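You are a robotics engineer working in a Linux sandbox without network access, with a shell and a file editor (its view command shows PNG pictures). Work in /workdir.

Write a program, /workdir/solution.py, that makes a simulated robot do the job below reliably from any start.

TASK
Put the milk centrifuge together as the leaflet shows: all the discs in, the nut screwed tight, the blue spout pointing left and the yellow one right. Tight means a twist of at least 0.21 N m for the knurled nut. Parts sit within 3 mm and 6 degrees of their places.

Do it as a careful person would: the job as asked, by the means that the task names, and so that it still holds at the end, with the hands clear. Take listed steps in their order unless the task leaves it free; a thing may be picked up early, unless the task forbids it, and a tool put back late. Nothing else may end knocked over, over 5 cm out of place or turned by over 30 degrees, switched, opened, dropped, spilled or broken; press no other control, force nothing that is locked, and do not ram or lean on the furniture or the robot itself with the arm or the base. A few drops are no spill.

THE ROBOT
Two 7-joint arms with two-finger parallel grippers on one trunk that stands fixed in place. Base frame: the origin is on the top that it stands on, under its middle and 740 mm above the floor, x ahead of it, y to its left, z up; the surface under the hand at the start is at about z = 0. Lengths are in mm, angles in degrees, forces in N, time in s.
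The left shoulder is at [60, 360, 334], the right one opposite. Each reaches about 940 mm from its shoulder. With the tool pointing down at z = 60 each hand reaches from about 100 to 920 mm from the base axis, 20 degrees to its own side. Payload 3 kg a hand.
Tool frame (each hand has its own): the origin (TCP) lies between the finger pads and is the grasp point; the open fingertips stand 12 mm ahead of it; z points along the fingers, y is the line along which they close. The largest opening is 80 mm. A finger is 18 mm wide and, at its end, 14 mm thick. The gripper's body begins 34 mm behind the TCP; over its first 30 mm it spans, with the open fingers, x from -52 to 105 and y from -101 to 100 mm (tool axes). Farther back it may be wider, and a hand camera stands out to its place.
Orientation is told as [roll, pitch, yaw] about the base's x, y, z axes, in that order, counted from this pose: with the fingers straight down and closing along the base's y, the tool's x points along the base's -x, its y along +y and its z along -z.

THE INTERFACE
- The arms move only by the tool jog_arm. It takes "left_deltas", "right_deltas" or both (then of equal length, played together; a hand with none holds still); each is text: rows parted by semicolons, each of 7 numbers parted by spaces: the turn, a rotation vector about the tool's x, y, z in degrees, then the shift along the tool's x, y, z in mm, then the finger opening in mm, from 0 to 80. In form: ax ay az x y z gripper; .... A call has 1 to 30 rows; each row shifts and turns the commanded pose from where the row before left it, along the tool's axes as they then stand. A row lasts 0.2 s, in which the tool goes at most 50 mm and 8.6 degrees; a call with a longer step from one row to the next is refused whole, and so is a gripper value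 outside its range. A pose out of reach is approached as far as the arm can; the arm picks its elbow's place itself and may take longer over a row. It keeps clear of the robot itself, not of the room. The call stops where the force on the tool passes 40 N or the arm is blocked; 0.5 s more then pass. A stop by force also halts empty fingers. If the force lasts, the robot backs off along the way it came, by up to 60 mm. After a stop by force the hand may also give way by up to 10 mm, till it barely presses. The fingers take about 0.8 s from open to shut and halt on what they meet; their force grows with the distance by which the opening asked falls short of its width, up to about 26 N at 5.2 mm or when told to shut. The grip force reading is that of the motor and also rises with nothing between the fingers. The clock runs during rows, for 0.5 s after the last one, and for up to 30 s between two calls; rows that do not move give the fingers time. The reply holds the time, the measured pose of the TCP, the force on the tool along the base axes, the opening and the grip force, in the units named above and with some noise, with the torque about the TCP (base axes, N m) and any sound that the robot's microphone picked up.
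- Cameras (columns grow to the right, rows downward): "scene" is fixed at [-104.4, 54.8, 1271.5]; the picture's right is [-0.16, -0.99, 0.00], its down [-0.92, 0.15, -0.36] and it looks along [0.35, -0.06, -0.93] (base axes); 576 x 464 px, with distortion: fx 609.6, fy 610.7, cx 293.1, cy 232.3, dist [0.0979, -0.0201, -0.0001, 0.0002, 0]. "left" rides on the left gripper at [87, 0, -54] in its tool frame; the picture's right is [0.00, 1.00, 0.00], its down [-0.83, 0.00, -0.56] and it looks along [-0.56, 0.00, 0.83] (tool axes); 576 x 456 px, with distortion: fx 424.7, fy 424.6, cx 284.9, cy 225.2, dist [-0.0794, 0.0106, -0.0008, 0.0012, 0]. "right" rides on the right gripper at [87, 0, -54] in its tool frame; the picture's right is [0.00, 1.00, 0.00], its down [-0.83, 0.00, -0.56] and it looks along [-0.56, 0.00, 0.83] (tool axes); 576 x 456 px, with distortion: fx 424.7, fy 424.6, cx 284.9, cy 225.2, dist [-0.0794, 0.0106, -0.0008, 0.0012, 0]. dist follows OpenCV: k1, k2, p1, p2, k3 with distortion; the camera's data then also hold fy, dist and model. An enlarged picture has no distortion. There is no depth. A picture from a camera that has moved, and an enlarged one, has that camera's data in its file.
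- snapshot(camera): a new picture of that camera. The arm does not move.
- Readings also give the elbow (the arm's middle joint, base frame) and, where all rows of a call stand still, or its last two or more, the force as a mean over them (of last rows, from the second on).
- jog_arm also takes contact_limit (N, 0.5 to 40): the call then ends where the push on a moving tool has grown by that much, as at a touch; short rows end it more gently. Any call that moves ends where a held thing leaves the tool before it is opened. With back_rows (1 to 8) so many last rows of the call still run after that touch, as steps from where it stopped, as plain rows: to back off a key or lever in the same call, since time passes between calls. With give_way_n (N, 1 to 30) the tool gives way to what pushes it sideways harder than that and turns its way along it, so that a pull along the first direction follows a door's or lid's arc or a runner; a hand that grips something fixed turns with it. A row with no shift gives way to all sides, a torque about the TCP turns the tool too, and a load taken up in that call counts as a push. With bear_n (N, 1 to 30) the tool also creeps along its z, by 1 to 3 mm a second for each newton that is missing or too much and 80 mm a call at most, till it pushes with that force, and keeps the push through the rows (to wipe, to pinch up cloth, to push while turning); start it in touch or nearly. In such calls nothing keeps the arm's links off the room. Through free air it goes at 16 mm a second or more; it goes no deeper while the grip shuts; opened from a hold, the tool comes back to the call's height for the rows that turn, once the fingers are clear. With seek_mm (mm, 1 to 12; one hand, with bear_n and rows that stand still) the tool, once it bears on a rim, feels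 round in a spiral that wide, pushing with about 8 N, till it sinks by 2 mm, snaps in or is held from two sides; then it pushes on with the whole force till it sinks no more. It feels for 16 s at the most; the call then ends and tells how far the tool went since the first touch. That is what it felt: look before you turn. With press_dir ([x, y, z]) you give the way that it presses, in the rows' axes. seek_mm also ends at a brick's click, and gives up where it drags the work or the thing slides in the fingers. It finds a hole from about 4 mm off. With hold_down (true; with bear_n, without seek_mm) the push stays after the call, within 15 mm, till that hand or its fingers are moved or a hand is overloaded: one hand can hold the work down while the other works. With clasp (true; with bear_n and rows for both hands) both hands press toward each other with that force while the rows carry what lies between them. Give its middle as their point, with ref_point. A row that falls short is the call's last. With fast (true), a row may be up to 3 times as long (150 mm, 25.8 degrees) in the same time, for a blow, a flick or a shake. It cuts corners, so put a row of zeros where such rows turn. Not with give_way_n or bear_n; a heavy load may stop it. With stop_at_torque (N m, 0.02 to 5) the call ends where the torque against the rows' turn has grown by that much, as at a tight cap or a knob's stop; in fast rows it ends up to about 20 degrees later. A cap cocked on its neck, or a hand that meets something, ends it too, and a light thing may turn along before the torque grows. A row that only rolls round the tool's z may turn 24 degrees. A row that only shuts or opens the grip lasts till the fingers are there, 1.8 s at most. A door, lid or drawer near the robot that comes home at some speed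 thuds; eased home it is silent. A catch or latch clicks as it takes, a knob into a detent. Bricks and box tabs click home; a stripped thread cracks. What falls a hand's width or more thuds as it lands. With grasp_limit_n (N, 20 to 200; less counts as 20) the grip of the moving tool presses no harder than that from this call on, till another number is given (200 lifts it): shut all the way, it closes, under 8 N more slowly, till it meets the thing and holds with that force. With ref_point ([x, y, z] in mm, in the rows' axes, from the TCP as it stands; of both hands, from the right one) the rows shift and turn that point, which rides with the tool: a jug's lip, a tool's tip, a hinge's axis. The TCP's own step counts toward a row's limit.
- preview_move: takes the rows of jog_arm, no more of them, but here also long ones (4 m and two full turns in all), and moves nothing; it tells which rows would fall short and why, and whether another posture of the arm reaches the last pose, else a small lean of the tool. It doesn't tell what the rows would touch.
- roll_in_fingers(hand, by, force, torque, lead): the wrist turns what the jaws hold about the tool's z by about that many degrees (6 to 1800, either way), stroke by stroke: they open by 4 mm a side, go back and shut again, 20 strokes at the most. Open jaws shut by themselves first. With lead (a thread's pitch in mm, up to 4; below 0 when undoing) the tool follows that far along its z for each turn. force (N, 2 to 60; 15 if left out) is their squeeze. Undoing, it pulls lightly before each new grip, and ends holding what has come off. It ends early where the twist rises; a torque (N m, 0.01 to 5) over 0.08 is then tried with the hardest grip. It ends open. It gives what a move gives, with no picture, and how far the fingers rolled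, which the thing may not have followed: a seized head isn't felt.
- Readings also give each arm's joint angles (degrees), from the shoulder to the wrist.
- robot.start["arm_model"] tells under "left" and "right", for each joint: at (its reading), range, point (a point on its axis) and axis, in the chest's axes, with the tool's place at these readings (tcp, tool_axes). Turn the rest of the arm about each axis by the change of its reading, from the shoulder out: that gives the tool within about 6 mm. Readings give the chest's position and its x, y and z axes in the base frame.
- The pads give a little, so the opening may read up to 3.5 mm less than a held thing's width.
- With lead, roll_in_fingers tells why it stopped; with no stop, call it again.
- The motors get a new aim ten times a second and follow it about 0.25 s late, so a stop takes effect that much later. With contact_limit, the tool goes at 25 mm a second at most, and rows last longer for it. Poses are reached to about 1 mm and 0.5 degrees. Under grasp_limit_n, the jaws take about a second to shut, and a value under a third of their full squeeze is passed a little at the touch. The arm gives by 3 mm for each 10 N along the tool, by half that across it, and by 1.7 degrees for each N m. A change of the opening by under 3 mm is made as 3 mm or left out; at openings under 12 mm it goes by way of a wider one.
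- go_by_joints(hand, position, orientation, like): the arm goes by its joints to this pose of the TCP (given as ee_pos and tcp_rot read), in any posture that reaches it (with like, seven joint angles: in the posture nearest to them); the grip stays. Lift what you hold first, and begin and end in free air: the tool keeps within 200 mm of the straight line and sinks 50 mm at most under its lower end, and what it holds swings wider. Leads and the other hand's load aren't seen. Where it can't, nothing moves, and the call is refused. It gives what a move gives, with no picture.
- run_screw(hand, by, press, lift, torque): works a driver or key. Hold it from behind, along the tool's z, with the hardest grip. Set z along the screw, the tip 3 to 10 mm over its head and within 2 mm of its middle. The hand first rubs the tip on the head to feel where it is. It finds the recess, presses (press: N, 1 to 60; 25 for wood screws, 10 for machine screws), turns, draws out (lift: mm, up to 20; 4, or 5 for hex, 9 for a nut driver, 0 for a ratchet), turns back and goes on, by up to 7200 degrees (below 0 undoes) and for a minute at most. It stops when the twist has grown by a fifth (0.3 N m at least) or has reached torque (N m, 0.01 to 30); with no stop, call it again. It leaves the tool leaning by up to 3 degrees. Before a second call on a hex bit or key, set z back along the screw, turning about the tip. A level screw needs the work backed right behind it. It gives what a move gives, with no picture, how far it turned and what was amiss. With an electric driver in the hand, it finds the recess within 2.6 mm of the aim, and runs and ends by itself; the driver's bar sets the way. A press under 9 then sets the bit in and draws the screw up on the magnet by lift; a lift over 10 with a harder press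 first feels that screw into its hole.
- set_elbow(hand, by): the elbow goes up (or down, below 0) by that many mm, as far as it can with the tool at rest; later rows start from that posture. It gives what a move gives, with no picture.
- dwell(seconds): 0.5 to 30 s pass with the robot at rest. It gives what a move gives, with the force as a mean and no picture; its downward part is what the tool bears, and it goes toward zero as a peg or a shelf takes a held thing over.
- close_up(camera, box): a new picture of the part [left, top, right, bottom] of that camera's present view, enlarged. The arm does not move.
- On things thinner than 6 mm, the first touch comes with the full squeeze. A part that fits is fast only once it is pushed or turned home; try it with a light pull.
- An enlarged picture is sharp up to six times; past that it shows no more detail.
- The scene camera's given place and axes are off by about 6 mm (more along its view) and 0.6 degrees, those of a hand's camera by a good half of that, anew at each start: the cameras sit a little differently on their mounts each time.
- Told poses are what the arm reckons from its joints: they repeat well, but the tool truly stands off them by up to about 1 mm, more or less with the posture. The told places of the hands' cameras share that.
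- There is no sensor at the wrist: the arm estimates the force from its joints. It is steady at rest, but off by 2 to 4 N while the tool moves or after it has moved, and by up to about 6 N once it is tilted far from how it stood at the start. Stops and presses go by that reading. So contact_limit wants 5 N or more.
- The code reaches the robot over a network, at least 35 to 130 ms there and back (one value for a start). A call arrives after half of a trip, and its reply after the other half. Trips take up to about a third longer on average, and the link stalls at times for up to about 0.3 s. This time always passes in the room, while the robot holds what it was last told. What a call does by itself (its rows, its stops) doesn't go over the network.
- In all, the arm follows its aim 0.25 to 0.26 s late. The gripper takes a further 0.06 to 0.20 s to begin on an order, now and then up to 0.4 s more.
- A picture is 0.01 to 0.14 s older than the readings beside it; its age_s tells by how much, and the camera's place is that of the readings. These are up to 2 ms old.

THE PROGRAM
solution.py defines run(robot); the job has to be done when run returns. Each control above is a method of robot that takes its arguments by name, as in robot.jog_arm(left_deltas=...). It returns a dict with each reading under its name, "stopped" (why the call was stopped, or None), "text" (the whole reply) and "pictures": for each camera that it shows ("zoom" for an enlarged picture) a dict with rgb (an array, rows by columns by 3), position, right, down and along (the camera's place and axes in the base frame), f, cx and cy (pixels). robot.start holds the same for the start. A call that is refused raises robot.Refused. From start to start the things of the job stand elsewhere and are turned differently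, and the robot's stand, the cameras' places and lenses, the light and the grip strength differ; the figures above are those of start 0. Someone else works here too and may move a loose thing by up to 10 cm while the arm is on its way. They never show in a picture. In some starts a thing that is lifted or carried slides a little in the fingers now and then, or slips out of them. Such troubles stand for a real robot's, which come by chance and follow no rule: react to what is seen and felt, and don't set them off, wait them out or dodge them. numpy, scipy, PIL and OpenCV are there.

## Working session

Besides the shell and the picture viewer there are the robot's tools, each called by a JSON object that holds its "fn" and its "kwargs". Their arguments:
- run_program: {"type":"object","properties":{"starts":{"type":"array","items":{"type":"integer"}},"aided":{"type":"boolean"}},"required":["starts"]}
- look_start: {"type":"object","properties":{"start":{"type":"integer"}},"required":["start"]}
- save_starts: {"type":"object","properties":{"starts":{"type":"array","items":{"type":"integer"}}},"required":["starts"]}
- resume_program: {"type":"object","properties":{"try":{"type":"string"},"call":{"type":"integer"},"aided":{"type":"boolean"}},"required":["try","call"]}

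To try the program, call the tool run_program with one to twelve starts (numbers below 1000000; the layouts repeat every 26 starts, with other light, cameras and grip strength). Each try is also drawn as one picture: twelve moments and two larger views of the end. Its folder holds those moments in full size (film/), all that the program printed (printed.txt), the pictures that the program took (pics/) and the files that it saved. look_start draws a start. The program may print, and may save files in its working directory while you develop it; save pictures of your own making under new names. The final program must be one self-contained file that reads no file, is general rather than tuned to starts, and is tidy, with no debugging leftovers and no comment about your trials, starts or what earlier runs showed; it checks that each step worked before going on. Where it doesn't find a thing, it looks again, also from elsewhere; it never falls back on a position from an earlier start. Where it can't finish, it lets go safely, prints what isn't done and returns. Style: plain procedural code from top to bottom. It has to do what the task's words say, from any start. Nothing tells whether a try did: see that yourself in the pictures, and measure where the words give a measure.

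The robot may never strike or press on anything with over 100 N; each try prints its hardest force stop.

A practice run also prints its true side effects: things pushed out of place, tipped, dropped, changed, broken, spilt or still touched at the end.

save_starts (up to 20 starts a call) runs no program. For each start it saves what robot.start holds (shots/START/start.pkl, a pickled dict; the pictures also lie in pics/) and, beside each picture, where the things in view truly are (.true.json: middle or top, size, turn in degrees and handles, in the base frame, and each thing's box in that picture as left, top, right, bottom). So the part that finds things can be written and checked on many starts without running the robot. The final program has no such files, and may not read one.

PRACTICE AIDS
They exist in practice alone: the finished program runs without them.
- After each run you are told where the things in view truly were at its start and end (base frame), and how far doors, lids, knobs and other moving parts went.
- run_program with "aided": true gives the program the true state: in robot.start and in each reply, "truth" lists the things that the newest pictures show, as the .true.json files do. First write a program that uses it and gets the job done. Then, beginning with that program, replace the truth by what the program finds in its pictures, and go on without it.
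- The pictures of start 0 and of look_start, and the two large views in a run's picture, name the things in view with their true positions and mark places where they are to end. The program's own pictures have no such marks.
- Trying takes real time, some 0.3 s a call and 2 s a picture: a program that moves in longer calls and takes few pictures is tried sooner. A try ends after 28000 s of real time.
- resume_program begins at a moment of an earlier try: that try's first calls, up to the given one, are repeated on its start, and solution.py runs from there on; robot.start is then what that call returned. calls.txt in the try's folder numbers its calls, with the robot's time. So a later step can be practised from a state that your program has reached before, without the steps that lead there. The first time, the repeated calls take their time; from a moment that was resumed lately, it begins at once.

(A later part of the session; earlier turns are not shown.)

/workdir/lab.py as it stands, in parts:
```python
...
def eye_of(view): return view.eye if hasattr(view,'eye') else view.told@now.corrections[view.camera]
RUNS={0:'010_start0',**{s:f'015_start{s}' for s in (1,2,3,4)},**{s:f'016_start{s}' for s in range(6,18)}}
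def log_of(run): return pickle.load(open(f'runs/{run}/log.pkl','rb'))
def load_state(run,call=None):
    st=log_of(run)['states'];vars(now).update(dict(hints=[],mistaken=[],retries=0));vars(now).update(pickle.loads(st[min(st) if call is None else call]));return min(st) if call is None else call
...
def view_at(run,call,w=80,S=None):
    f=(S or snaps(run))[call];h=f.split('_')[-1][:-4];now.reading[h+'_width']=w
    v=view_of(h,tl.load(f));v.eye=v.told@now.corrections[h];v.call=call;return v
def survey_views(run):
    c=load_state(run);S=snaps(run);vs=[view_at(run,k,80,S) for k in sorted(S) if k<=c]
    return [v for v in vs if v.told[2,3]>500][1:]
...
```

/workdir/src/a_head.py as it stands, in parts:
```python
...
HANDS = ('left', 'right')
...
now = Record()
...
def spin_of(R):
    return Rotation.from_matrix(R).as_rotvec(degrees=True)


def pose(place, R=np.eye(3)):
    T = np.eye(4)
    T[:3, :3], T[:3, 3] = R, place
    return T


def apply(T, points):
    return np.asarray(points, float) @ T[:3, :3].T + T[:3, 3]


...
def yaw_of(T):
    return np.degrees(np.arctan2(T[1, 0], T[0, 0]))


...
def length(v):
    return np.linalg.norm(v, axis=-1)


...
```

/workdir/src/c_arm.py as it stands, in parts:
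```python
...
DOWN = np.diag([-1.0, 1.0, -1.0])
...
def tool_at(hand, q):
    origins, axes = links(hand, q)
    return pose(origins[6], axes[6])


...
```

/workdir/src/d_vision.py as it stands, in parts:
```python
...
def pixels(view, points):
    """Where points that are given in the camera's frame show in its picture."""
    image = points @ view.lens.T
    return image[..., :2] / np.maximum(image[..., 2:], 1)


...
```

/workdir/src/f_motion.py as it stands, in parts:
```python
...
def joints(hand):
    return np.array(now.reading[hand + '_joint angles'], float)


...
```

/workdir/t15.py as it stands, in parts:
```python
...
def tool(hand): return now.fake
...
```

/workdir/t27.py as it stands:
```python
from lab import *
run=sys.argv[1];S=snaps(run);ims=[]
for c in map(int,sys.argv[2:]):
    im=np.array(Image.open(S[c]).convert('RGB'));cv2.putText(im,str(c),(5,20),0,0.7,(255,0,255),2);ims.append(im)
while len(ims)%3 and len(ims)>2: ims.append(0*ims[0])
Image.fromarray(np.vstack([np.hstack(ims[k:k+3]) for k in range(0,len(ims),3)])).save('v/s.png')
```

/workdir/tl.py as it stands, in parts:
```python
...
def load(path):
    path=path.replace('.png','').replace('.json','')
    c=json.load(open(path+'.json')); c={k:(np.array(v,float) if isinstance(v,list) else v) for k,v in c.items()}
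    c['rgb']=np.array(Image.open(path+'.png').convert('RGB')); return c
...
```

View /workdir/v/s.png

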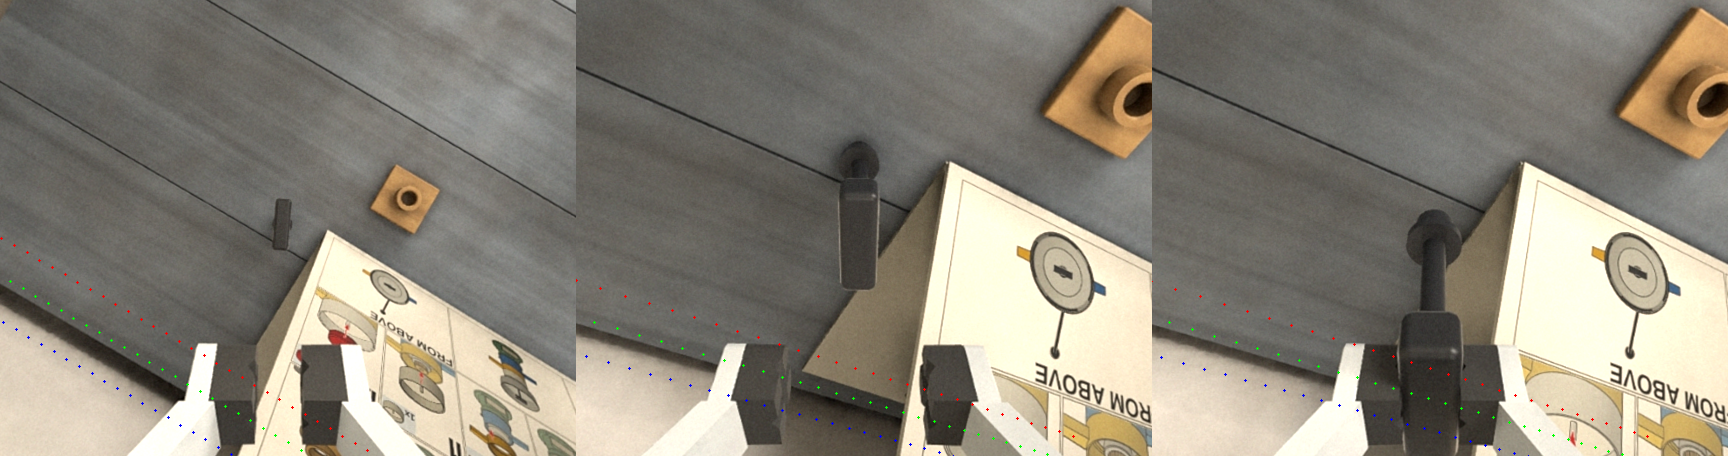

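```bash
cd /workdir && cat > t26.py <<'E'
from lab import *
ims=[]
for s in (0,3,7,9,11,17):
    vs=survey_views(RUNS[s]);y=now.machine[1,3]
    v=min(vs,key=lambda v:length(v.told[:2,3]-(560,y-430)));im=np.clip(v.rgb*1.2,0,255).astype(np.uint8)
    for P,col in (([(830,a,0) for a in range(-900,0,15)],(0,255,0)),([(a,y-710,0) for a in range(100,900,15)],(0,0,255)),([(a,y-670,0) for a in range(100,900,15)],(255,0,0))):
        for u in pixels(v,apply(np.linalg.inv(eye_of(v)),P)): cv2.circle(im,tuple(int(a) for a in u),1,col,-1)
    ims.append(im);print(s,y,eye_of(v)[:3,3])
Image.fromarray(np.vstack([np.hstack(ims[:3]),np.hstack(ims[3:])])).save('v/s.png')
E
python3 t26.py
```

```text
0 -100.48991940902506 [ 561.9 -532.1  522.2]
3 -99.61914046320544 [ 560.6 -531.2  525.3]
7 -199.63585390517042 [ 554.  -631.3  523.7]
9 -49.494447559606236 [ 561.1 -485.6  525.2]
11 100.62471437108572 [ 558.3 -329.9  511.3]
17 100.33639248586475 [ 558.5 -330.5  515.6]
```

View /workdir/v/s.png

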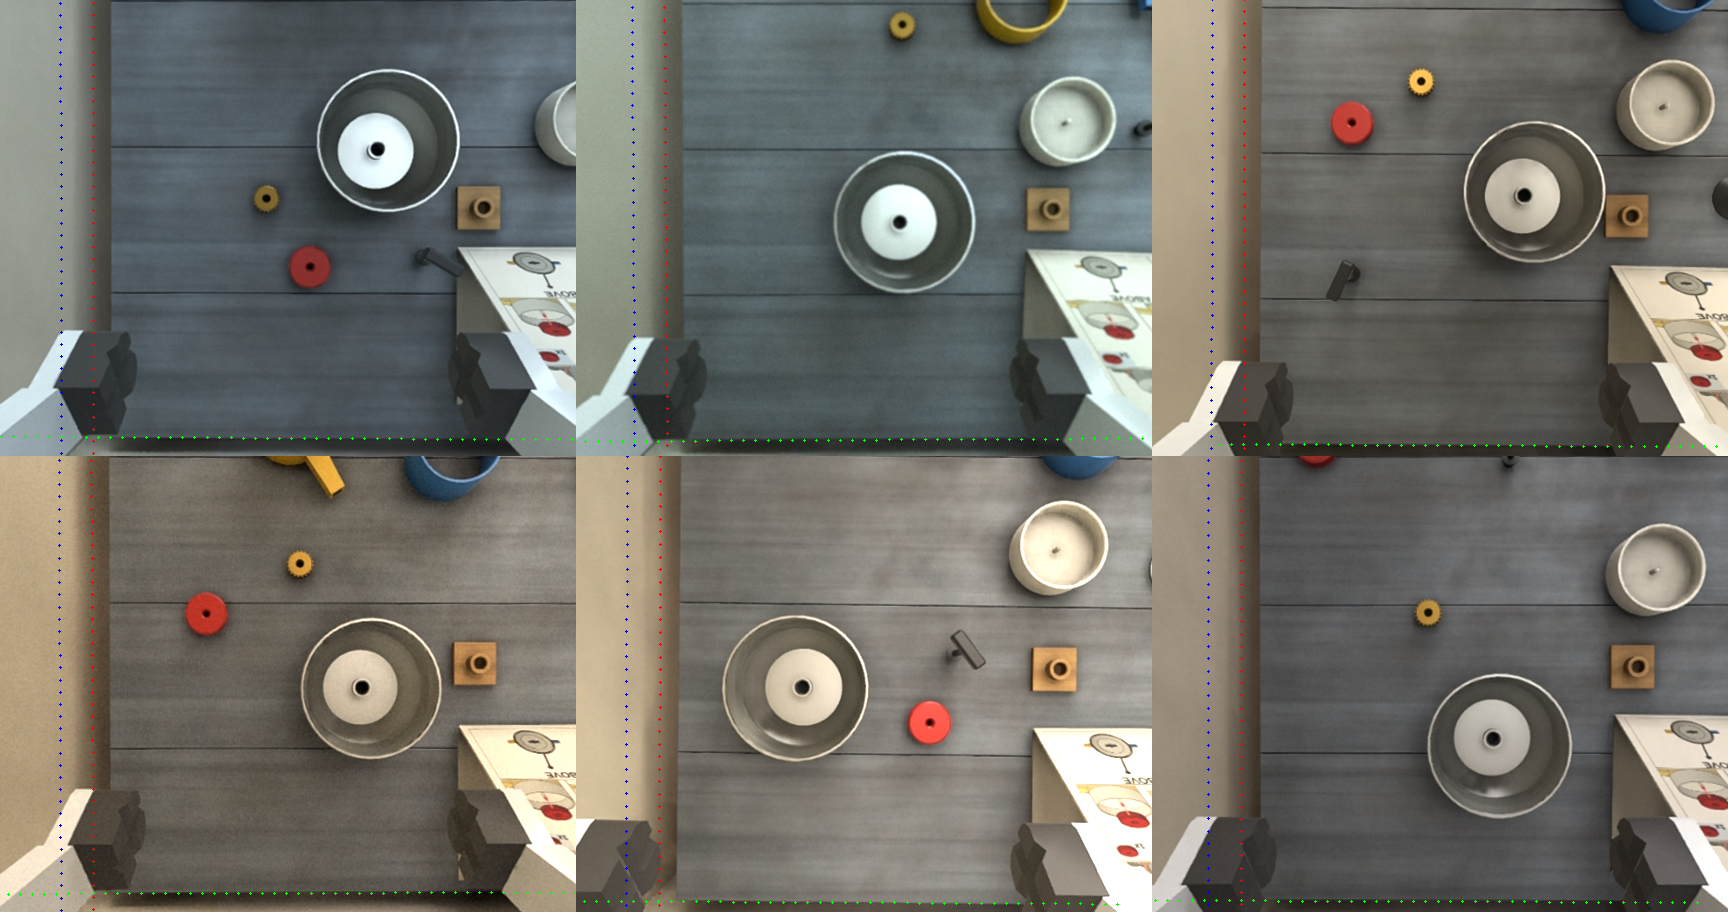

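```bash
cd /workdir && cat > t26.py <<'E'
from lab import *
load_state('017_start2',423);y=now.machine[1,3]
ims=[]
for c in (473,480,484):
    v=view_at('017_start2',c,44);im=np.clip(v.rgb*1.2,0,255).astype(np.uint8)
    for P,col in (([(850,y-670,a) for a in range(-300,300,25)],(0,255,0)),([(860,y-710,a) for a in range(-300,300,25)],(0,0,255)),([(840,y-690,a) for a in range(-300,300,25)],(255,0,0))):
        for u in pixels(v,apply(np.linalg.inv(eye_of(v)),P)): cv2.circle(im,tuple(int(a) for a in u),1,col,-1)
    ims.append(im);print(y,eye_of(v)[:3,3])
Image.fromarray(np.hstack(ims)).save('v/s.png')
E
python3 t26.py; ls runs/017_start2/film | head -30
```

```text
-0.37416007502215076 [ 629.  -539.4  435.1]
-0.37416007502215076 [ 498.2 -672.1  435.7]
-0.37416007502215076 [ 518.7 -479.2  435.3]
00_0s.png
01_35s.png
02_90s.png
03_133s.png
04_187s.png
05_236s.png
06_325s.png
07_402s.png
08_555s.png
09_931s.png
10_1048s.png
11_1211s.png
```

View /workdir/v/s.png

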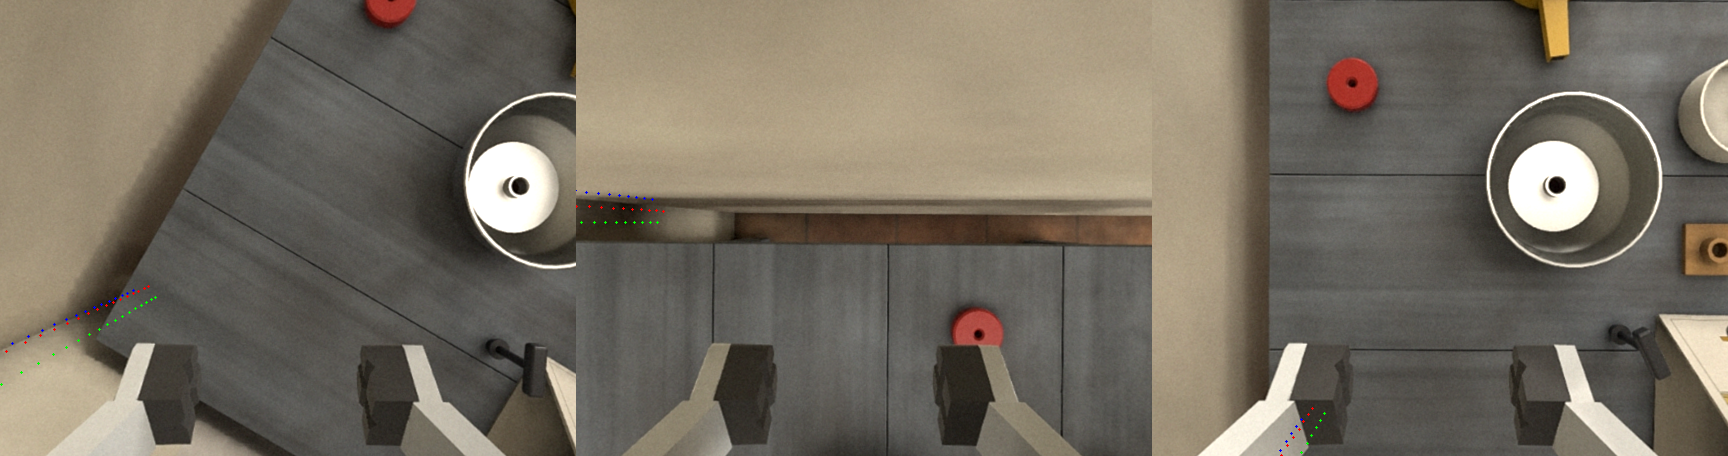

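```bash
cd /workdir && grep "calibrated" runs/017_start2/notes.txt; grep -h "plan \|gripped" runs/017_start2/notes.txt | cut -c1-150 | awk '{ if ($2=="plan") printf "%s %s %s | ", $3,$4,$5; else print }' | cut -c1-170; sed -n 1,14p runs/018_start2/notes.txt | cut -c1-170; for r in 010_start0 015_start1 015_start3 015_start4; do echo $r; grep -h "calibrated" runs/$r/printed.txt | cut -c1-150;  grep -h "plan \|gripped" runs/$r/printed.txt | awk '{ if ($2=="plan") printf "%s %s %s | ", $3,$4,$5; else print }' | cut -c1-100 | head -12; done
```

```text
13|18 calibrated left 4 [-3.1 -1.  -3.  -0.2  0.2 -0.1 -0.8 -0.2] 0.42 [309.7  -0.5]
30|42 calibrated right 4 [ 1.  -0.9 -5.5  0.   0.2 -0.1 -1.1 -0.5] 0.40 [309.3  -0.4]
base left [ | 53|100 gripped [ 0.5 -0.9 47.2] [-0.  -0.9 -0.4] 0.53 free [-0.1  0.   0.2] [ 0.   0.1 -0. ] 0.54
ring left [ | 86|138 gripped [-10.1  31.9  13.1] [ 0.6 -0.5  0.4] 0.40 free [ 0.2 -0.3 -0.3] [-1.3  0.7 -0. ] 0.48
cone left [ | 117|172 gripped [-0.5 -0.9 37.9] [-0.1 -0.2 -0.2] 0.49 free [-0.1  0.   0.4] [-0.1  0.4 -0. ] 0.51
disc right [ | 152|215 gripped [-0.  -1.2 10.6] [-0.   0.  -0.3] 0.39 free [-0.2  0.   0.2] [-0.   0.1 -0. ] 0.41
disc right [ | 180|248 gripped [-0.6 -1.3 11.8] [-0.5 -0.  -0.4] 0.42 free [-0.3  0.   0.2] [-0.1 -0.1  0. ] 0.45
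disc right [ | 210|283 gripped [-1.  -1.2 11.4] [ 0.5  0.7 -0.3] 0.45 free [-0.1  0.   0.1] [-0.1  0.   0. ] 0.47
disc right [ | 240|316 gripped [-0.8 -1.2 11.1] [ 0.4 -0.3 -0.3] 0.50 free [-0.1 -0.   0.1] [-0.   0.1 -0. ] 0.50
disc right [61.9 | 270|349 gripped [-0.8 -1.2 11.8] [ 0.3 -0.  -0.4] 0.48 free [-0.1  0.   0.1] [-0.   0.1  0. ] 0.49
disc right [ | 300|382 gripped [-1.  -1.2 11.3] [ 0.3  0.5 -0.3] 0.48 free [-0.1  0.   0.1] [-0.1  0.1 -0. ] 0.49
disc left [ | 332|423 gripped [-7.8 -1.  10.5] [-0.4 -1.5  0.1] 0.51 free [ 0.1  0.  -0.1] [-0.4  0.1 -0. ] 0.53
brass disc right | 374|473 gripped [-14.9  -1.3  25.1] [ 0.3  0.5 -0.3] 0.57 free [-0.3 -0.   0.2] [-0.  -0.1 -0. ] 0.58
hood left [ | 408|510 gripped [-0.3 -1.  54.9] [ 0.3 -1.2 -0.1] 0.62 free [-0.1  0.   0. ] [-0.  -0.1 -0. ] 0.62
nut right [-20.7 | 438|547 gripped [ 0.4 -1.3 14.7] [ 0.3 -1.2 -0.1] 0.41 free [-0.7 -0.   0.5] [ 0.1 -0.2 -0. ] 0.41
423|530|658 ===== nut
427|536|665    review tank 0.40 1.01
427|536|665    review nut 0.46 0.47
427|536|666    review float 0.33 1.08
427|536|666 plan nut right [-20.7   9.2   1.1 154.9  -0.6  15.9 -64. ] pitch 0 span 32 96.66 37.15
431|540|670 measured nut [ 442.1 -495.7   -0. ] [ 0.6 -0.9 -0. ] tilt 0.26 0.35
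431|540|670    level [ 442.1 -495.7   -0. ] 0.35
433|542|671 measured nut [ 442.  -495.8   -0.2] [-0.1 -0.1 -0.2] tilt 0.33 0.36
433|542|671    level [ 441.8 -496.    -0. ] 0.36
438|547|676    lower  -0.16
438|547|676 down [ 0.6 -0.8 -0.2] [0.1, -0.9, 1.2]
439|549|678 shut 29.00 35.10 [0.0, -0.8, 1.2]
440|549|679 gripped [-0.1 -1.3 13.9] [ 0.9 -1.5 -0.1] 0.44 free [-0.5  0.   0.3] [-0.2 -0.2  0. ] 0.45
443|552|684 in hand nut same 0.42 slid 0.41 [-0.6  0.1  0.3] [-0.2 -0.4  0. ] 29.00
010_start0
13|19 calibrated left 4 [-0.2 -0.1  0.7 -0.1 -0.  -0.1  0.  -0.2] 0.42 [ 309.9 -100.8]
30|43 calibrated right 4 [-1.9  2.5 -2.1 -0.3 -0.1 -0.1  1.5  0.3] 0.42 [ 309.6 -100.5]
015_start1
13|17 calibrated left 4 [-1.3  1.3 -7.3 -0.5  0.2 -0.1  0.1 -0.5] 0.37 [ 310.  -100.7]
30|42 calibrated right 4 [ 1.7  0.4  2.7 -0.2 -0.  -0.   0.2  1. ] 0.41 [ 310.1 -100.4]
base left [ | 53|91 gripped [ 0.1 -1.  47.1] [-0.1 -1.  -0.4] 0.45
ring left [ | 85|128 gripped [-12.5  32.9  11.4] [ 1.6  0.2 -0. ] 0.14
cone left [ | 119|164 gripped [-0.1 -0.8 38.3] [ 0.3 -1.1 -0.2] 0.46
disc right [ | 153|204 gripped [-0.3 -0.5 10.3] [ 0.3 -0.1 -0. ] 0.53
disc right [ | 180|234 gripped [-1.2 -0.5 10. ] [ 0.2  0.4 -0.2] 0.56
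disc right [63.9 | 208|264 gripped [ 0.4 -0.5 10. ] [ 0.2 -0.9 -0.2] 0.52
disc right [ | 237|296 gripped [-0.2 -0.5  9.9] [ 0.6 -0.7 -0.2] 0.52
disc left [ | 268|331 gripped [ 0.9 -0.7 10.6] [-0.2 -0.4 -0.2] 0.44
disc left [ | 299|363 gripped [ 0.5 -0.7 11. ] [-0.2 -0.4 -0.3] 0.44
disc left [-41.6 | 335|402 gripped [-0.3 -0.6 13.5] [ 0.1 -0.2 -0.4] 0.50
brass disc left | 370|440 gripped [ 0.5 -0.8 26.2] [-0.4 -0.3 -0.4] 0.30
hood left [ | 399|470 gripped [ 0.3 -0.7 55.2] [ 0.  -0.6 -0.1] 0.55
015_start3
19|30 calibrated left 4 [-2.  -0.7  8.5 -0.   0.2 -0.   0.  -1. ] 0.36 [310.9 -99.8]
36|56 calibrated right 4 [ 0.6  1.1 -4.7 -0.2  0.2  0.  -0.3  0.6] 0.39 [310.5 -99.6]
= thing.name, approach(thing) | 
015_start4
13|18 calibrated left 4 [-1.9 -2.3 -0.8  0.  -0.1 -0.  -1.3  0.3] 0.41 [311.1 -49.8]
30|42 calibrated right 4 [ 1.1  0.4 -0.5 -0.1 -0.  -0.  -0.2  0.4] 0.40 [311.2 -49.9]
base left [ | 52|88 gripped [-0.4  0.1 46.9] [ 0.8  0.1 -0.4] 0.52
ring left [-3.4 | 84|125 gripped [-11.6 -31.8  12.4] [ 0.7  1.1 -0.2] 0.44
cone left [ | 116|162 gripped [-0.7  0.1 38.3] [ 0.1 -0.3 -0.1] 0.48
disc right [ | 147|201 gripped [-1.   0.2 10.1] [ 0.3  0.4 -0.1] 0.42
disc right [ | 178|236 gripped [-1.2  0.2 10.4] [ 0.8  0.6 -0.1] 0.40
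disc left [ | 244|306 gripped [-6.7  0.2 10.8] [ 0.1  0.2 -0.4] 0.57
disc right [60.3 | 299|374 gripped [-0.9  0.2 10.2] [1.  0.  0.1] 0.49
disc left [ | 333|413 gripped [-2.2  0.1 10.3] [-0.5 -1.1 -0.4] 0.48
disc right [68.6 | 387|478 gripped [-0.2  0.2 10.4] [ 0.9 -0.2 -0. ] 0.48
= thing.name, approach(thing) | 
```

```bash
cd /workdir && cat > t26.py <<'E'
from lab import *
L=log_of('018_start2');load_state('018_start2',423)
np.set_printoptions(precision=2)
for e in L['log']:
    if e['name']=='nut' and e['call']<540: print(e['call'],e['pose'][:3,3],'tool',e['tool'][:3,3],'yaxis',e['tool'][:3,1],'in tool',(np.linalg.inv(e['tool'])@e['pose'])[:3,3],e['width'])
E
python3 t26.py; sed -n '449,457p' runs/018_start2/calls.txt; python3 t27.py 018_start2 440 449 460 466 490 565
```

```text
431 [ 442.13 -495.71   -0.01] tool [ 441.13 -495.26   79.25] yaxis [-0.71  0.71 -0.  ] in tool [-0.43 -0.98 79.26] 47.9
433 [ 441.8  -496.     -0.04] tool [ 441.13 -495.25   31.26] yaxis [-0.71  0.71 -0.  ] in tool [ 0.03 -1.   31.29] 47.9
440 [ 442.74 -497.48   -0.14] tool [ 441.77 -496.63   13.71] yaxis [-0.71  0.71  0.  ] in tool [-0.1  -1.29 13.85] 29.0
443 [ 442.9  -496.51   64.51] tool [ 441.24 -496.52   78.99] yaxis [-0.71  0.71  0.  ] in tool [-1.21 -1.18 14.48] 29.0
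447 [308.78  -2.16 187.24] tool [310.01  -3.17 201.64] yaxis [ 0.25 -0.97 -0.  ] in tool [-0.96 -1.23 14.4 ] 29.0
449 [308.06  -2.56 163.16] tool [309.36  -3.43 177.61] yaxis [ 0.26 -0.97  0.  ] in tool [-1.02 -1.23 14.44] 29.0
460 [310.6    0.09 155.76] tool [310.12  -2.25 170.01] yaxis [ 0.26 -0.96 -0.01] in tool [ 1.01 -2.04 14.26] 41.9
466 [310.37   0.34 155.13] tool [308.31  -1.4  168.94] yaxis [ 0.26 -0.96 -0.01] in tool [ 2.39 -1.01 13.83] 42.1
472 [310.72   0.33 154.19] tool [310.18  -0.73 168.7 ] yaxis [ 0.25 -0.97 -0.01] in tool [ 0.69 -0.8  14.52] 42.1
478 [310.48   0.33 153.93] tool [309.45  -1.97 168.04] yaxis [ 0.26 -0.97 -0.02] in tool [ 1.56 -1.74 14.14] 41.8
484 [310.81   0.55 153.55] tool [310.41  -2.05 167.07] yaxis [ 0.25 -0.97 -0.01] in tool [ 0.92 -2.25 13.55] 42.3
490 [310.66   0.6  152.57] tool [310.05  -0.4  166.98] yaxis [ 0.26 -0.97 -0.01] in tool [ 0.83 -0.69 14.41] 42.1
496 [310.55   0.28 151.8 ] tool [310.26  -1.14 166.38] yaxis [ 0.26 -0.97 -0.01] in tool [ 0.67 -1.15 14.59] 41.8
502 [310.53   0.3  151.43] tool [309.6   -1.2  165.89] yaxis [ 0.26 -0.97 -0.01] in tool [ 1.2  -1.13 14.47] 41.8
508 [310.66   0.25 151.3 ] tool [309.46  -1.54 165.28] yaxis [ 0.25 -0.97 -0.01] in tool [ 1.54 -1.26 14.01] 42.1
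514 [310.75   0.34 150.41] tool [310.21  -0.88 165.05] yaxis [ 0.26 -0.97 -0.01] in tool [ 0.82 -0.84 14.66] 42.1
520 [310.68   0.22 149.91] tool [309.51  -2.04 163.92] yaxis [ 0.26 -0.97 -0.01] in tool [ 1.62 -1.8  14.03] 41.9
536 [310.65   0.49 149.13] tool [309.58  -0.9  162.6 ] yaxis [ 0.25 -0.97 -0.01] in tool [ 1.38 -0.91 13.48] 42.3
449 558.5 s snapshot
450 559.3 s jog_arm
451 560.1 s jog_arm
452 560.9 s jog_arm
453 561.6 s jog_arm
454 562.6 s jog_arm
455 564.1 s jog_arm
456 564.8 s jog_arm
457 567.8 s jog_arm
```

View /workdir/v/s.png

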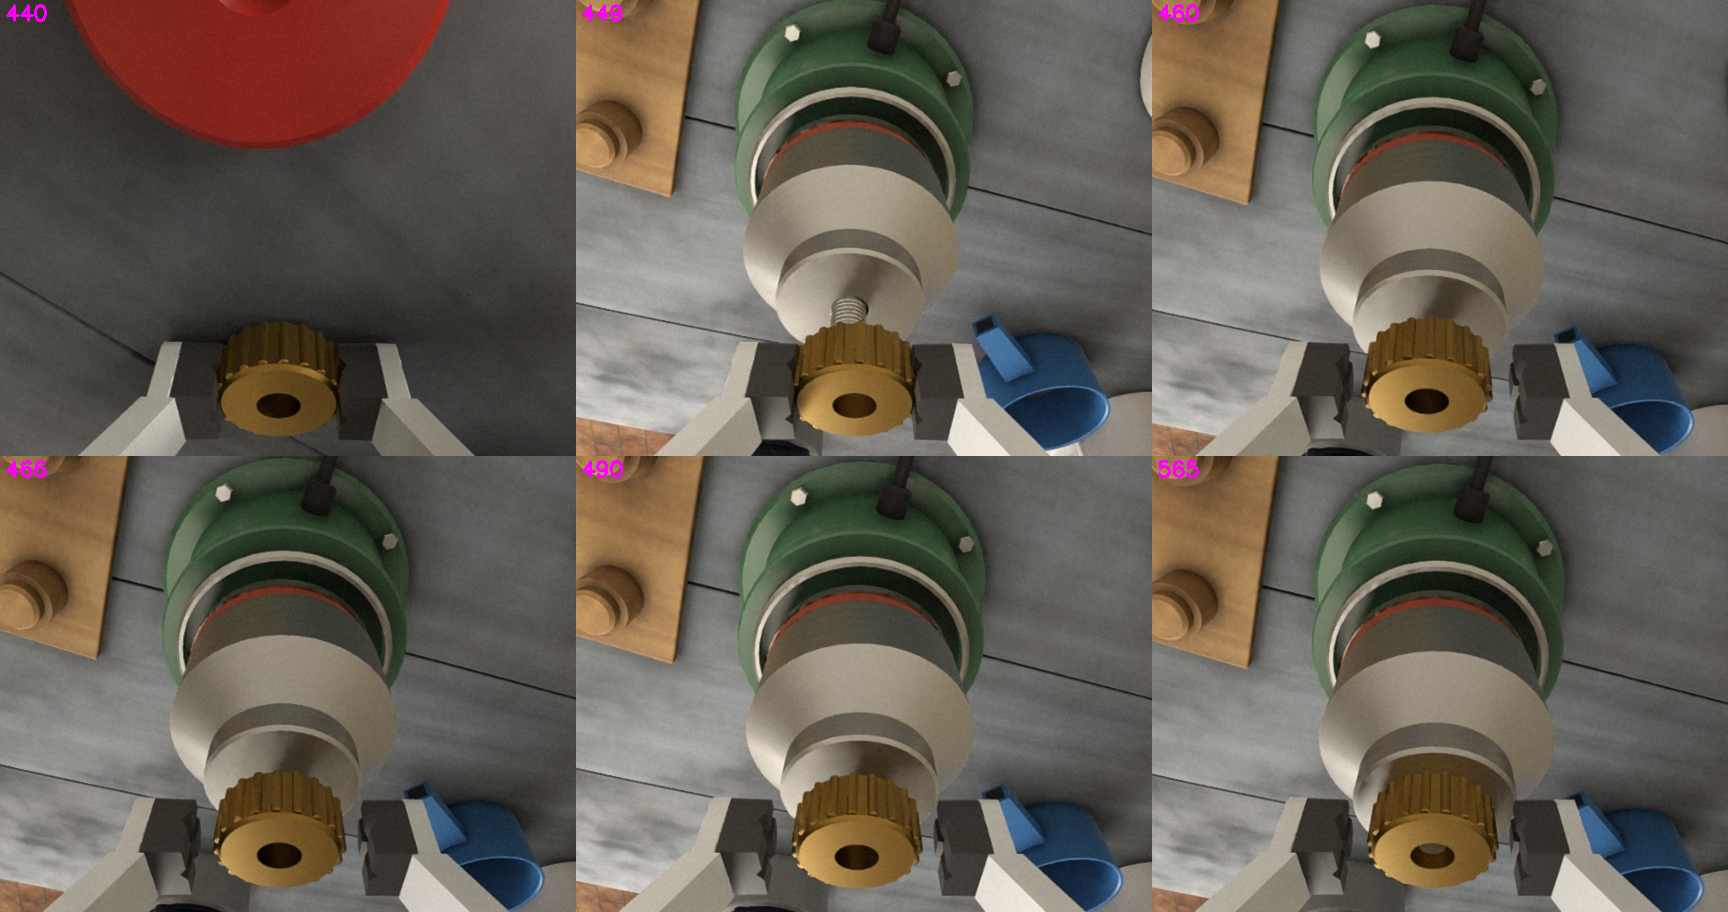

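```bash
cd /workdir && cat > t26.py <<'E'
from lab import *
np.set_printoptions(precision=2)
for run in ('017_start2','018_start2'):
    L=log_of(run)
    for c in sorted(L['states']):
        load_state(run,c)
        for e in L['log']:
            if e['call']==c:
                h=e['camera'];D=np.linalg.inv(tool(h))@e['tool']
                print(c,h,'base',(e['tool']-tool(h))[:3,3],'tool',D[:3,3],spin_of(D[:3,:3]),'yaw %.0f'%yaw_of(tool(h)@pose(0*Z,DOWN)),'fk',(tool_at(h,joints(h))-tool(h))[:3,3]);break
print(now.mounts)
E
python3 t26.py
```

```text
70 left base [ 0.43 -0.17 -0.62] tool [-0.42  0.18  0.62] [0.01 0.02 0.01] yaw -45 fk [-0.15  0.21 -0.28]
104 left base [ 0.5   0.27 -0.58] tool [-0.61  0.5   0.21] [ 0.07 -0.03  0.01] yaw -30 fk [0.9 0.3 0.1]
135 left base [ 0.52  0.02 -0.24] tool [-0.5   0.15  0.24] [-0.01 -0.01  0.01] yaw -15 fk [-0.68 -0.34 -0.11]
167 right base [-1.01 -0.68  0.1 ] tool [ 0.67  1.01 -0.11] [-0.02 -0.03  0.05] yaw 90 fk [-0.19 -0.05 -0.06]
197 right base [-0.95 -0.61 -0.1 ] tool [0.61 0.95 0.1 ] [-0.06 -0.1   0.01] yaw 90 fk [-0.13 -0.29 -0.23]
227 right base [-0.81 -0.36  0.41] tool [ 0.56  0.68 -0.41] [ 0.02 -0.11 -0.04] yaw 75 fk [ 0.19 -0.65 -0.35]
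256 right base [-0.71 -0.39  0.48] tool [ 0.69  0.41 -0.49] [-0.05 -0.03 -0.04] yaw 60 fk [ 0.06 -0.07  0.5 ]
286 right base [-0.97 -0.47  0.2 ] tool [ 0.71  0.82 -0.19] [-0.08 -0.1  -0.04] yaw 75 fk [0.03 0.21 0.41]
315 right base [-0.7   0.2  -0.02] tool [0.36 0.63 0.01] [-0.05 -0.02  0.01] yaw 45 fk [-0.12  0.34  0.4 ]
359 left base [-0.35 -2.26 -0.07] tool [-0.36  2.26 -0.04] [ 0.   -0.05  0.02] yaw 180 fk [ 0.12 -0.47  0.17]
393 right base [-0.69 -1.07 -0.13] tool [0.21 1.25 0.22] [ 0.03 -0.06 -0.01] yaw 135 fk [-0.29 -0.03 -0.09]
423 left base [ 0.84 -0.79 -0.04] tool [-0.98  0.6   0.04] [ 0.05 -0.01 -0.02] yaw -75 fk [-0.19 -0.54  0.21]
617 right base [ 0.17 -1.55  0.24] tool [-0.22  1.54 -0.26] [ 0.02 -0.07  0.04] yaw -165 fk [0.03 0.37 0.22]
654 left base [ 0.56 -1.02  0.11] tool [-1.02  0.55 -0.12] [ 0.03 -0.01 -0.03] yaw -89 fk [-0.21  0.15  0.12]
686 left base [ 0.97 -1.01 -0.22] tool [-1.02  0.96  0.23] [ 0.1  -0.08  0.  ] yaw -90 fk [ 0.64 -0.43  0.76]
718 right base [-1.26 -0.6   0.02] tool [ 0.6   1.25 -0.02] [-0.01 -0.11 -0.03] yaw 90 fk [ 0.01  0.1  -0.16]
750 right base [-1.11 -0.5   0.13] tool [ 0.51  1.1  -0.14] [-0.   -0.05  0.03] yaw 90 fk [-0.22  0.28  0.39]
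785 right base [-0.87 -1.38  0.41] tool [-0.08  1.67 -0.16] [-0.06 -0.09  0.01] yaw 151 fk [-0.07  0.03 -0.14]
{'left': array([[ -0.  ,  -0.83,  -0.56,  86.9 ],
       [  1.  ,  -0.  ,   0.  ,  -1.  ],
       [ -0.  ,  -0.56,   0.83, -53.6 ],
       [  0.  ,   0.  ,   0.  ,   1.  ]]), 'right': array([[ -0.  ,  -0.83,  -0.56,  86.7 ],
       [  1.  ,  -0.  ,   0.  ,  -0.95],
       [ -0.  ,  -0.56,   0.83, -53.8 ],
       [  0.  ,   0.  ,   0.  ,   1.  ]])}
```

```bash
cd /workdir && cat > t26.py <<'E'
from lab import *
np.set_printoptions(precision=2)
M=np.array([87,0,-54.])
for run in ('017_start2','018_start2','015_start1','015_start4'):
    L=log_of(run);print(run)
    for c in sorted(L['states']):
        load_state(run,c)
        for e in L['log']:
            if e['call']==c:
                h=e['camera'];print(c,h,e['told'][:3,3]-apply(tool(h),M),'yaw %.0f'%yaw_of(tool(h)@pose(0*Z,DOWN)),now.reading.get('chest position'));break
for f in sorted(glob.glob('shots/*/start.pkl'))[:10]:
    st=pickle.load(open(f,'rb'));now.reading=st
    print(f,[np.array(st['pictures'][h]['position'])-apply(tool(h),M) for h in HANDS],st['chest position'])
E
python3 t26.py
```

```text
017_start2
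70 left [-0.18 -0.94 -0.99] yaw -45 [0.1, 0.1, 334.1]
104 left [-0.15 -0.44 -0.93] yaw -30 [0.1, 0.1, 334.1]
135 left [ 0.35 -0.97 -0.65] yaw -15 [0.1, 0.1, 334.1]
167 right [-0.11 -0.41 -0.15] yaw 90 [0.1, 0.1, 334.1]
197 right [ 0.04 -0.41 -0.45] yaw 90 [0.1, 0.1, 334.1]
227 right [ 0.21 -0.43  0.05] yaw 75 [0.1, 0.1, 334.1]
256 right [ 0.35 -0.68  0.26] yaw 60 [0.1, 0.1, 334.1]
286 right [ 0.12 -0.56 -0.16] yaw 75 [0.1, 0.1, 334.1]
315 right [ 0.2  -0.3  -0.24] yaw 45 [0.1, 0.1, 334.1]
359 left [-0.26 -1.29 -0.54] yaw 180 [0.1, 0.1, 334.1]
393 right [-0.11 -0.32 -0.49] yaw 135 [0.1, 0.1, 334.1]
423 left [-0.09 -1.14 -0.45] yaw -75 [0.1, 0.1, 334.1]
018_start2
617 right [-0.27 -0.76 -0.05] yaw -165 [0.1, 0.1, 334.1]
654 left [-0.45 -1.12 -0.31] yaw -89 [0.1, 0.1, 334.1]
686 left [ 0.06 -1.05 -0.73] yaw -90 [0.1, 0.1, 334.1]
718 right [-0.25 -0.41 -0.35] yaw 90 [0.1, 0.1, 334.1]
750 right [-0.2  -0.25 -0.13] yaw 90 [0.1, 0.1, 334.1]
785 right [-0.6  -0.46 -0.07] yaw 151 [0.1, 0.1, 334.1]
015_start1
71 left [-0.42 -1.42 -0.7 ] yaw -90 [-0.1, -0.1, 334.1]
104 left [ 0.03 -0.81 -1.08] yaw -60 [-0.1, -0.1, 334.1]
137 left [ 0.46 -1.28 -0.74] yaw -45 [-0.1, -0.1, 334.1]
167 right [ 0.3 -0.6 -0.2] yaw 0 [-0.1, -0.1, 334.1]
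194 right [ 0.3  -0.71  0.01] yaw -15 [-0.1, -0.1, 334.1]
223 right [ 0.42 -0.81 -0.4 ] yaw -30 [-0.1, -0.1, 334.1]
253 right [ 0.03 -1.18 -0.5 ] yaw -30 [-0.1, -0.1, 334.1]
285 left [-0.07 -1.61 -0.85] yaw -90 [-0.1, -0.1, 334.1]
316 left [ 0.36 -1.11 -0.79] yaw -60 [-0.1, -0.1, 334.1]
357 left [ 0.24 -1.49 -0.79] yaw -75 [-0.1, -0.1, 334.1]
386 left [ 0.38 -1.09 -0.55] yaw -60 [-0.1, -0.1, 334.1]
416 left [ 0.48 -0.84 -0.65] yaw -15 [-0.1, -0.1, 334.1]
466 right [ 0.3  -0.34 -0.21] yaw 34 [-0.1, -0.1, 334.1]
500 left [ 0.09 -0.67 -1.04] yaw -0 [-0.1, -0.1, 334.1]
015_start4
70 left [ 1.18 -0.37 -0.79] yaw -76 [0.0, 0.2, 333.9]
100 left [ 0.94  0.13 -0.61] yaw -30 [0.0, 0.2, 333.9]
131 left [ 1.26 -0.03 -0.3 ] yaw -30 [0.0, 0.2, 333.9]
163 right [ 0.61  0.71 -0.2 ] yaw 90 [0.0, 0.2, 333.9]
221 right [ 0.75  0.24 -0.05] yaw 120 [0.0, 0.2, 333.9]
283 left [ 1.11 -0.49 -0.74] yaw 118 [0.0, 0.2, 333.9]
317 right [1.26 0.33 0.3 ] yaw 75 [0.0, 0.2, 333.9]
371 left [ 0.57  0.45 -0.72] yaw 119 [0.0, 0.2, 333.9]
402 right [ 1.2   0.6  -0.14] yaw 45 [0.0, 0.2, 333.9]
shots/0/start.pkl [array([ 0.3, -0.4, -0.5]), array([ 0.1 , -0.55, -0.2 ])] [0.2, 0.2, 334.0]
shots/1/start.pkl [array([ 0.2, -0.7, -0.9]), array([ 0.2, -0.5,  0. ])] [-0.1, -0.1, 334.1]
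shots/10/start.pkl [array([ 0. , -0.3, -0.6]), array([ 0. , -0.4, -0.2])] [-0.1, 0.0, 334.0]
shots/11/start.pkl [array([ 0.2,  0.7, -0.5]), array([ 0.51,  0.45, -0.05])] [-0.1, -0.0, 334.0]
shots/12/start.pkl [array([ 0.1 , -0.45, -0.6 ]), array([ 0.2, -0.6, -0.1])] [-0.2, 0.1, 334.0]
shots/13/start.pkl [array([-0.11, -0.6 , -0.65]), array([-0.4 , -0.45,  0.1 ])] [0.0, 0.1, 334.1]
shots/14/start.pkl [array([-0.5,  0.5, -1.4]), array([0.81, 0.75, 0.05])] [-0.1, -0.1, 333.8]
shots/15/start.pkl [array([ 0. , -0.4, -0.4]), array([ 0.2, -0.1, -0.3])] [-0.2, -0.0, 334.1]
shots/16/start.pkl [array([ 1.1,  0.5, -0.4]), array([ 0.9,  0.5, -0.3])] [-0.1, -0.1, 334.0]
shots/17/start.pkl [array([ 0.8, -0.1, -0.6]), array([1.2, 0. , 0.1])] [0.0, 0.1, 334.1]
```

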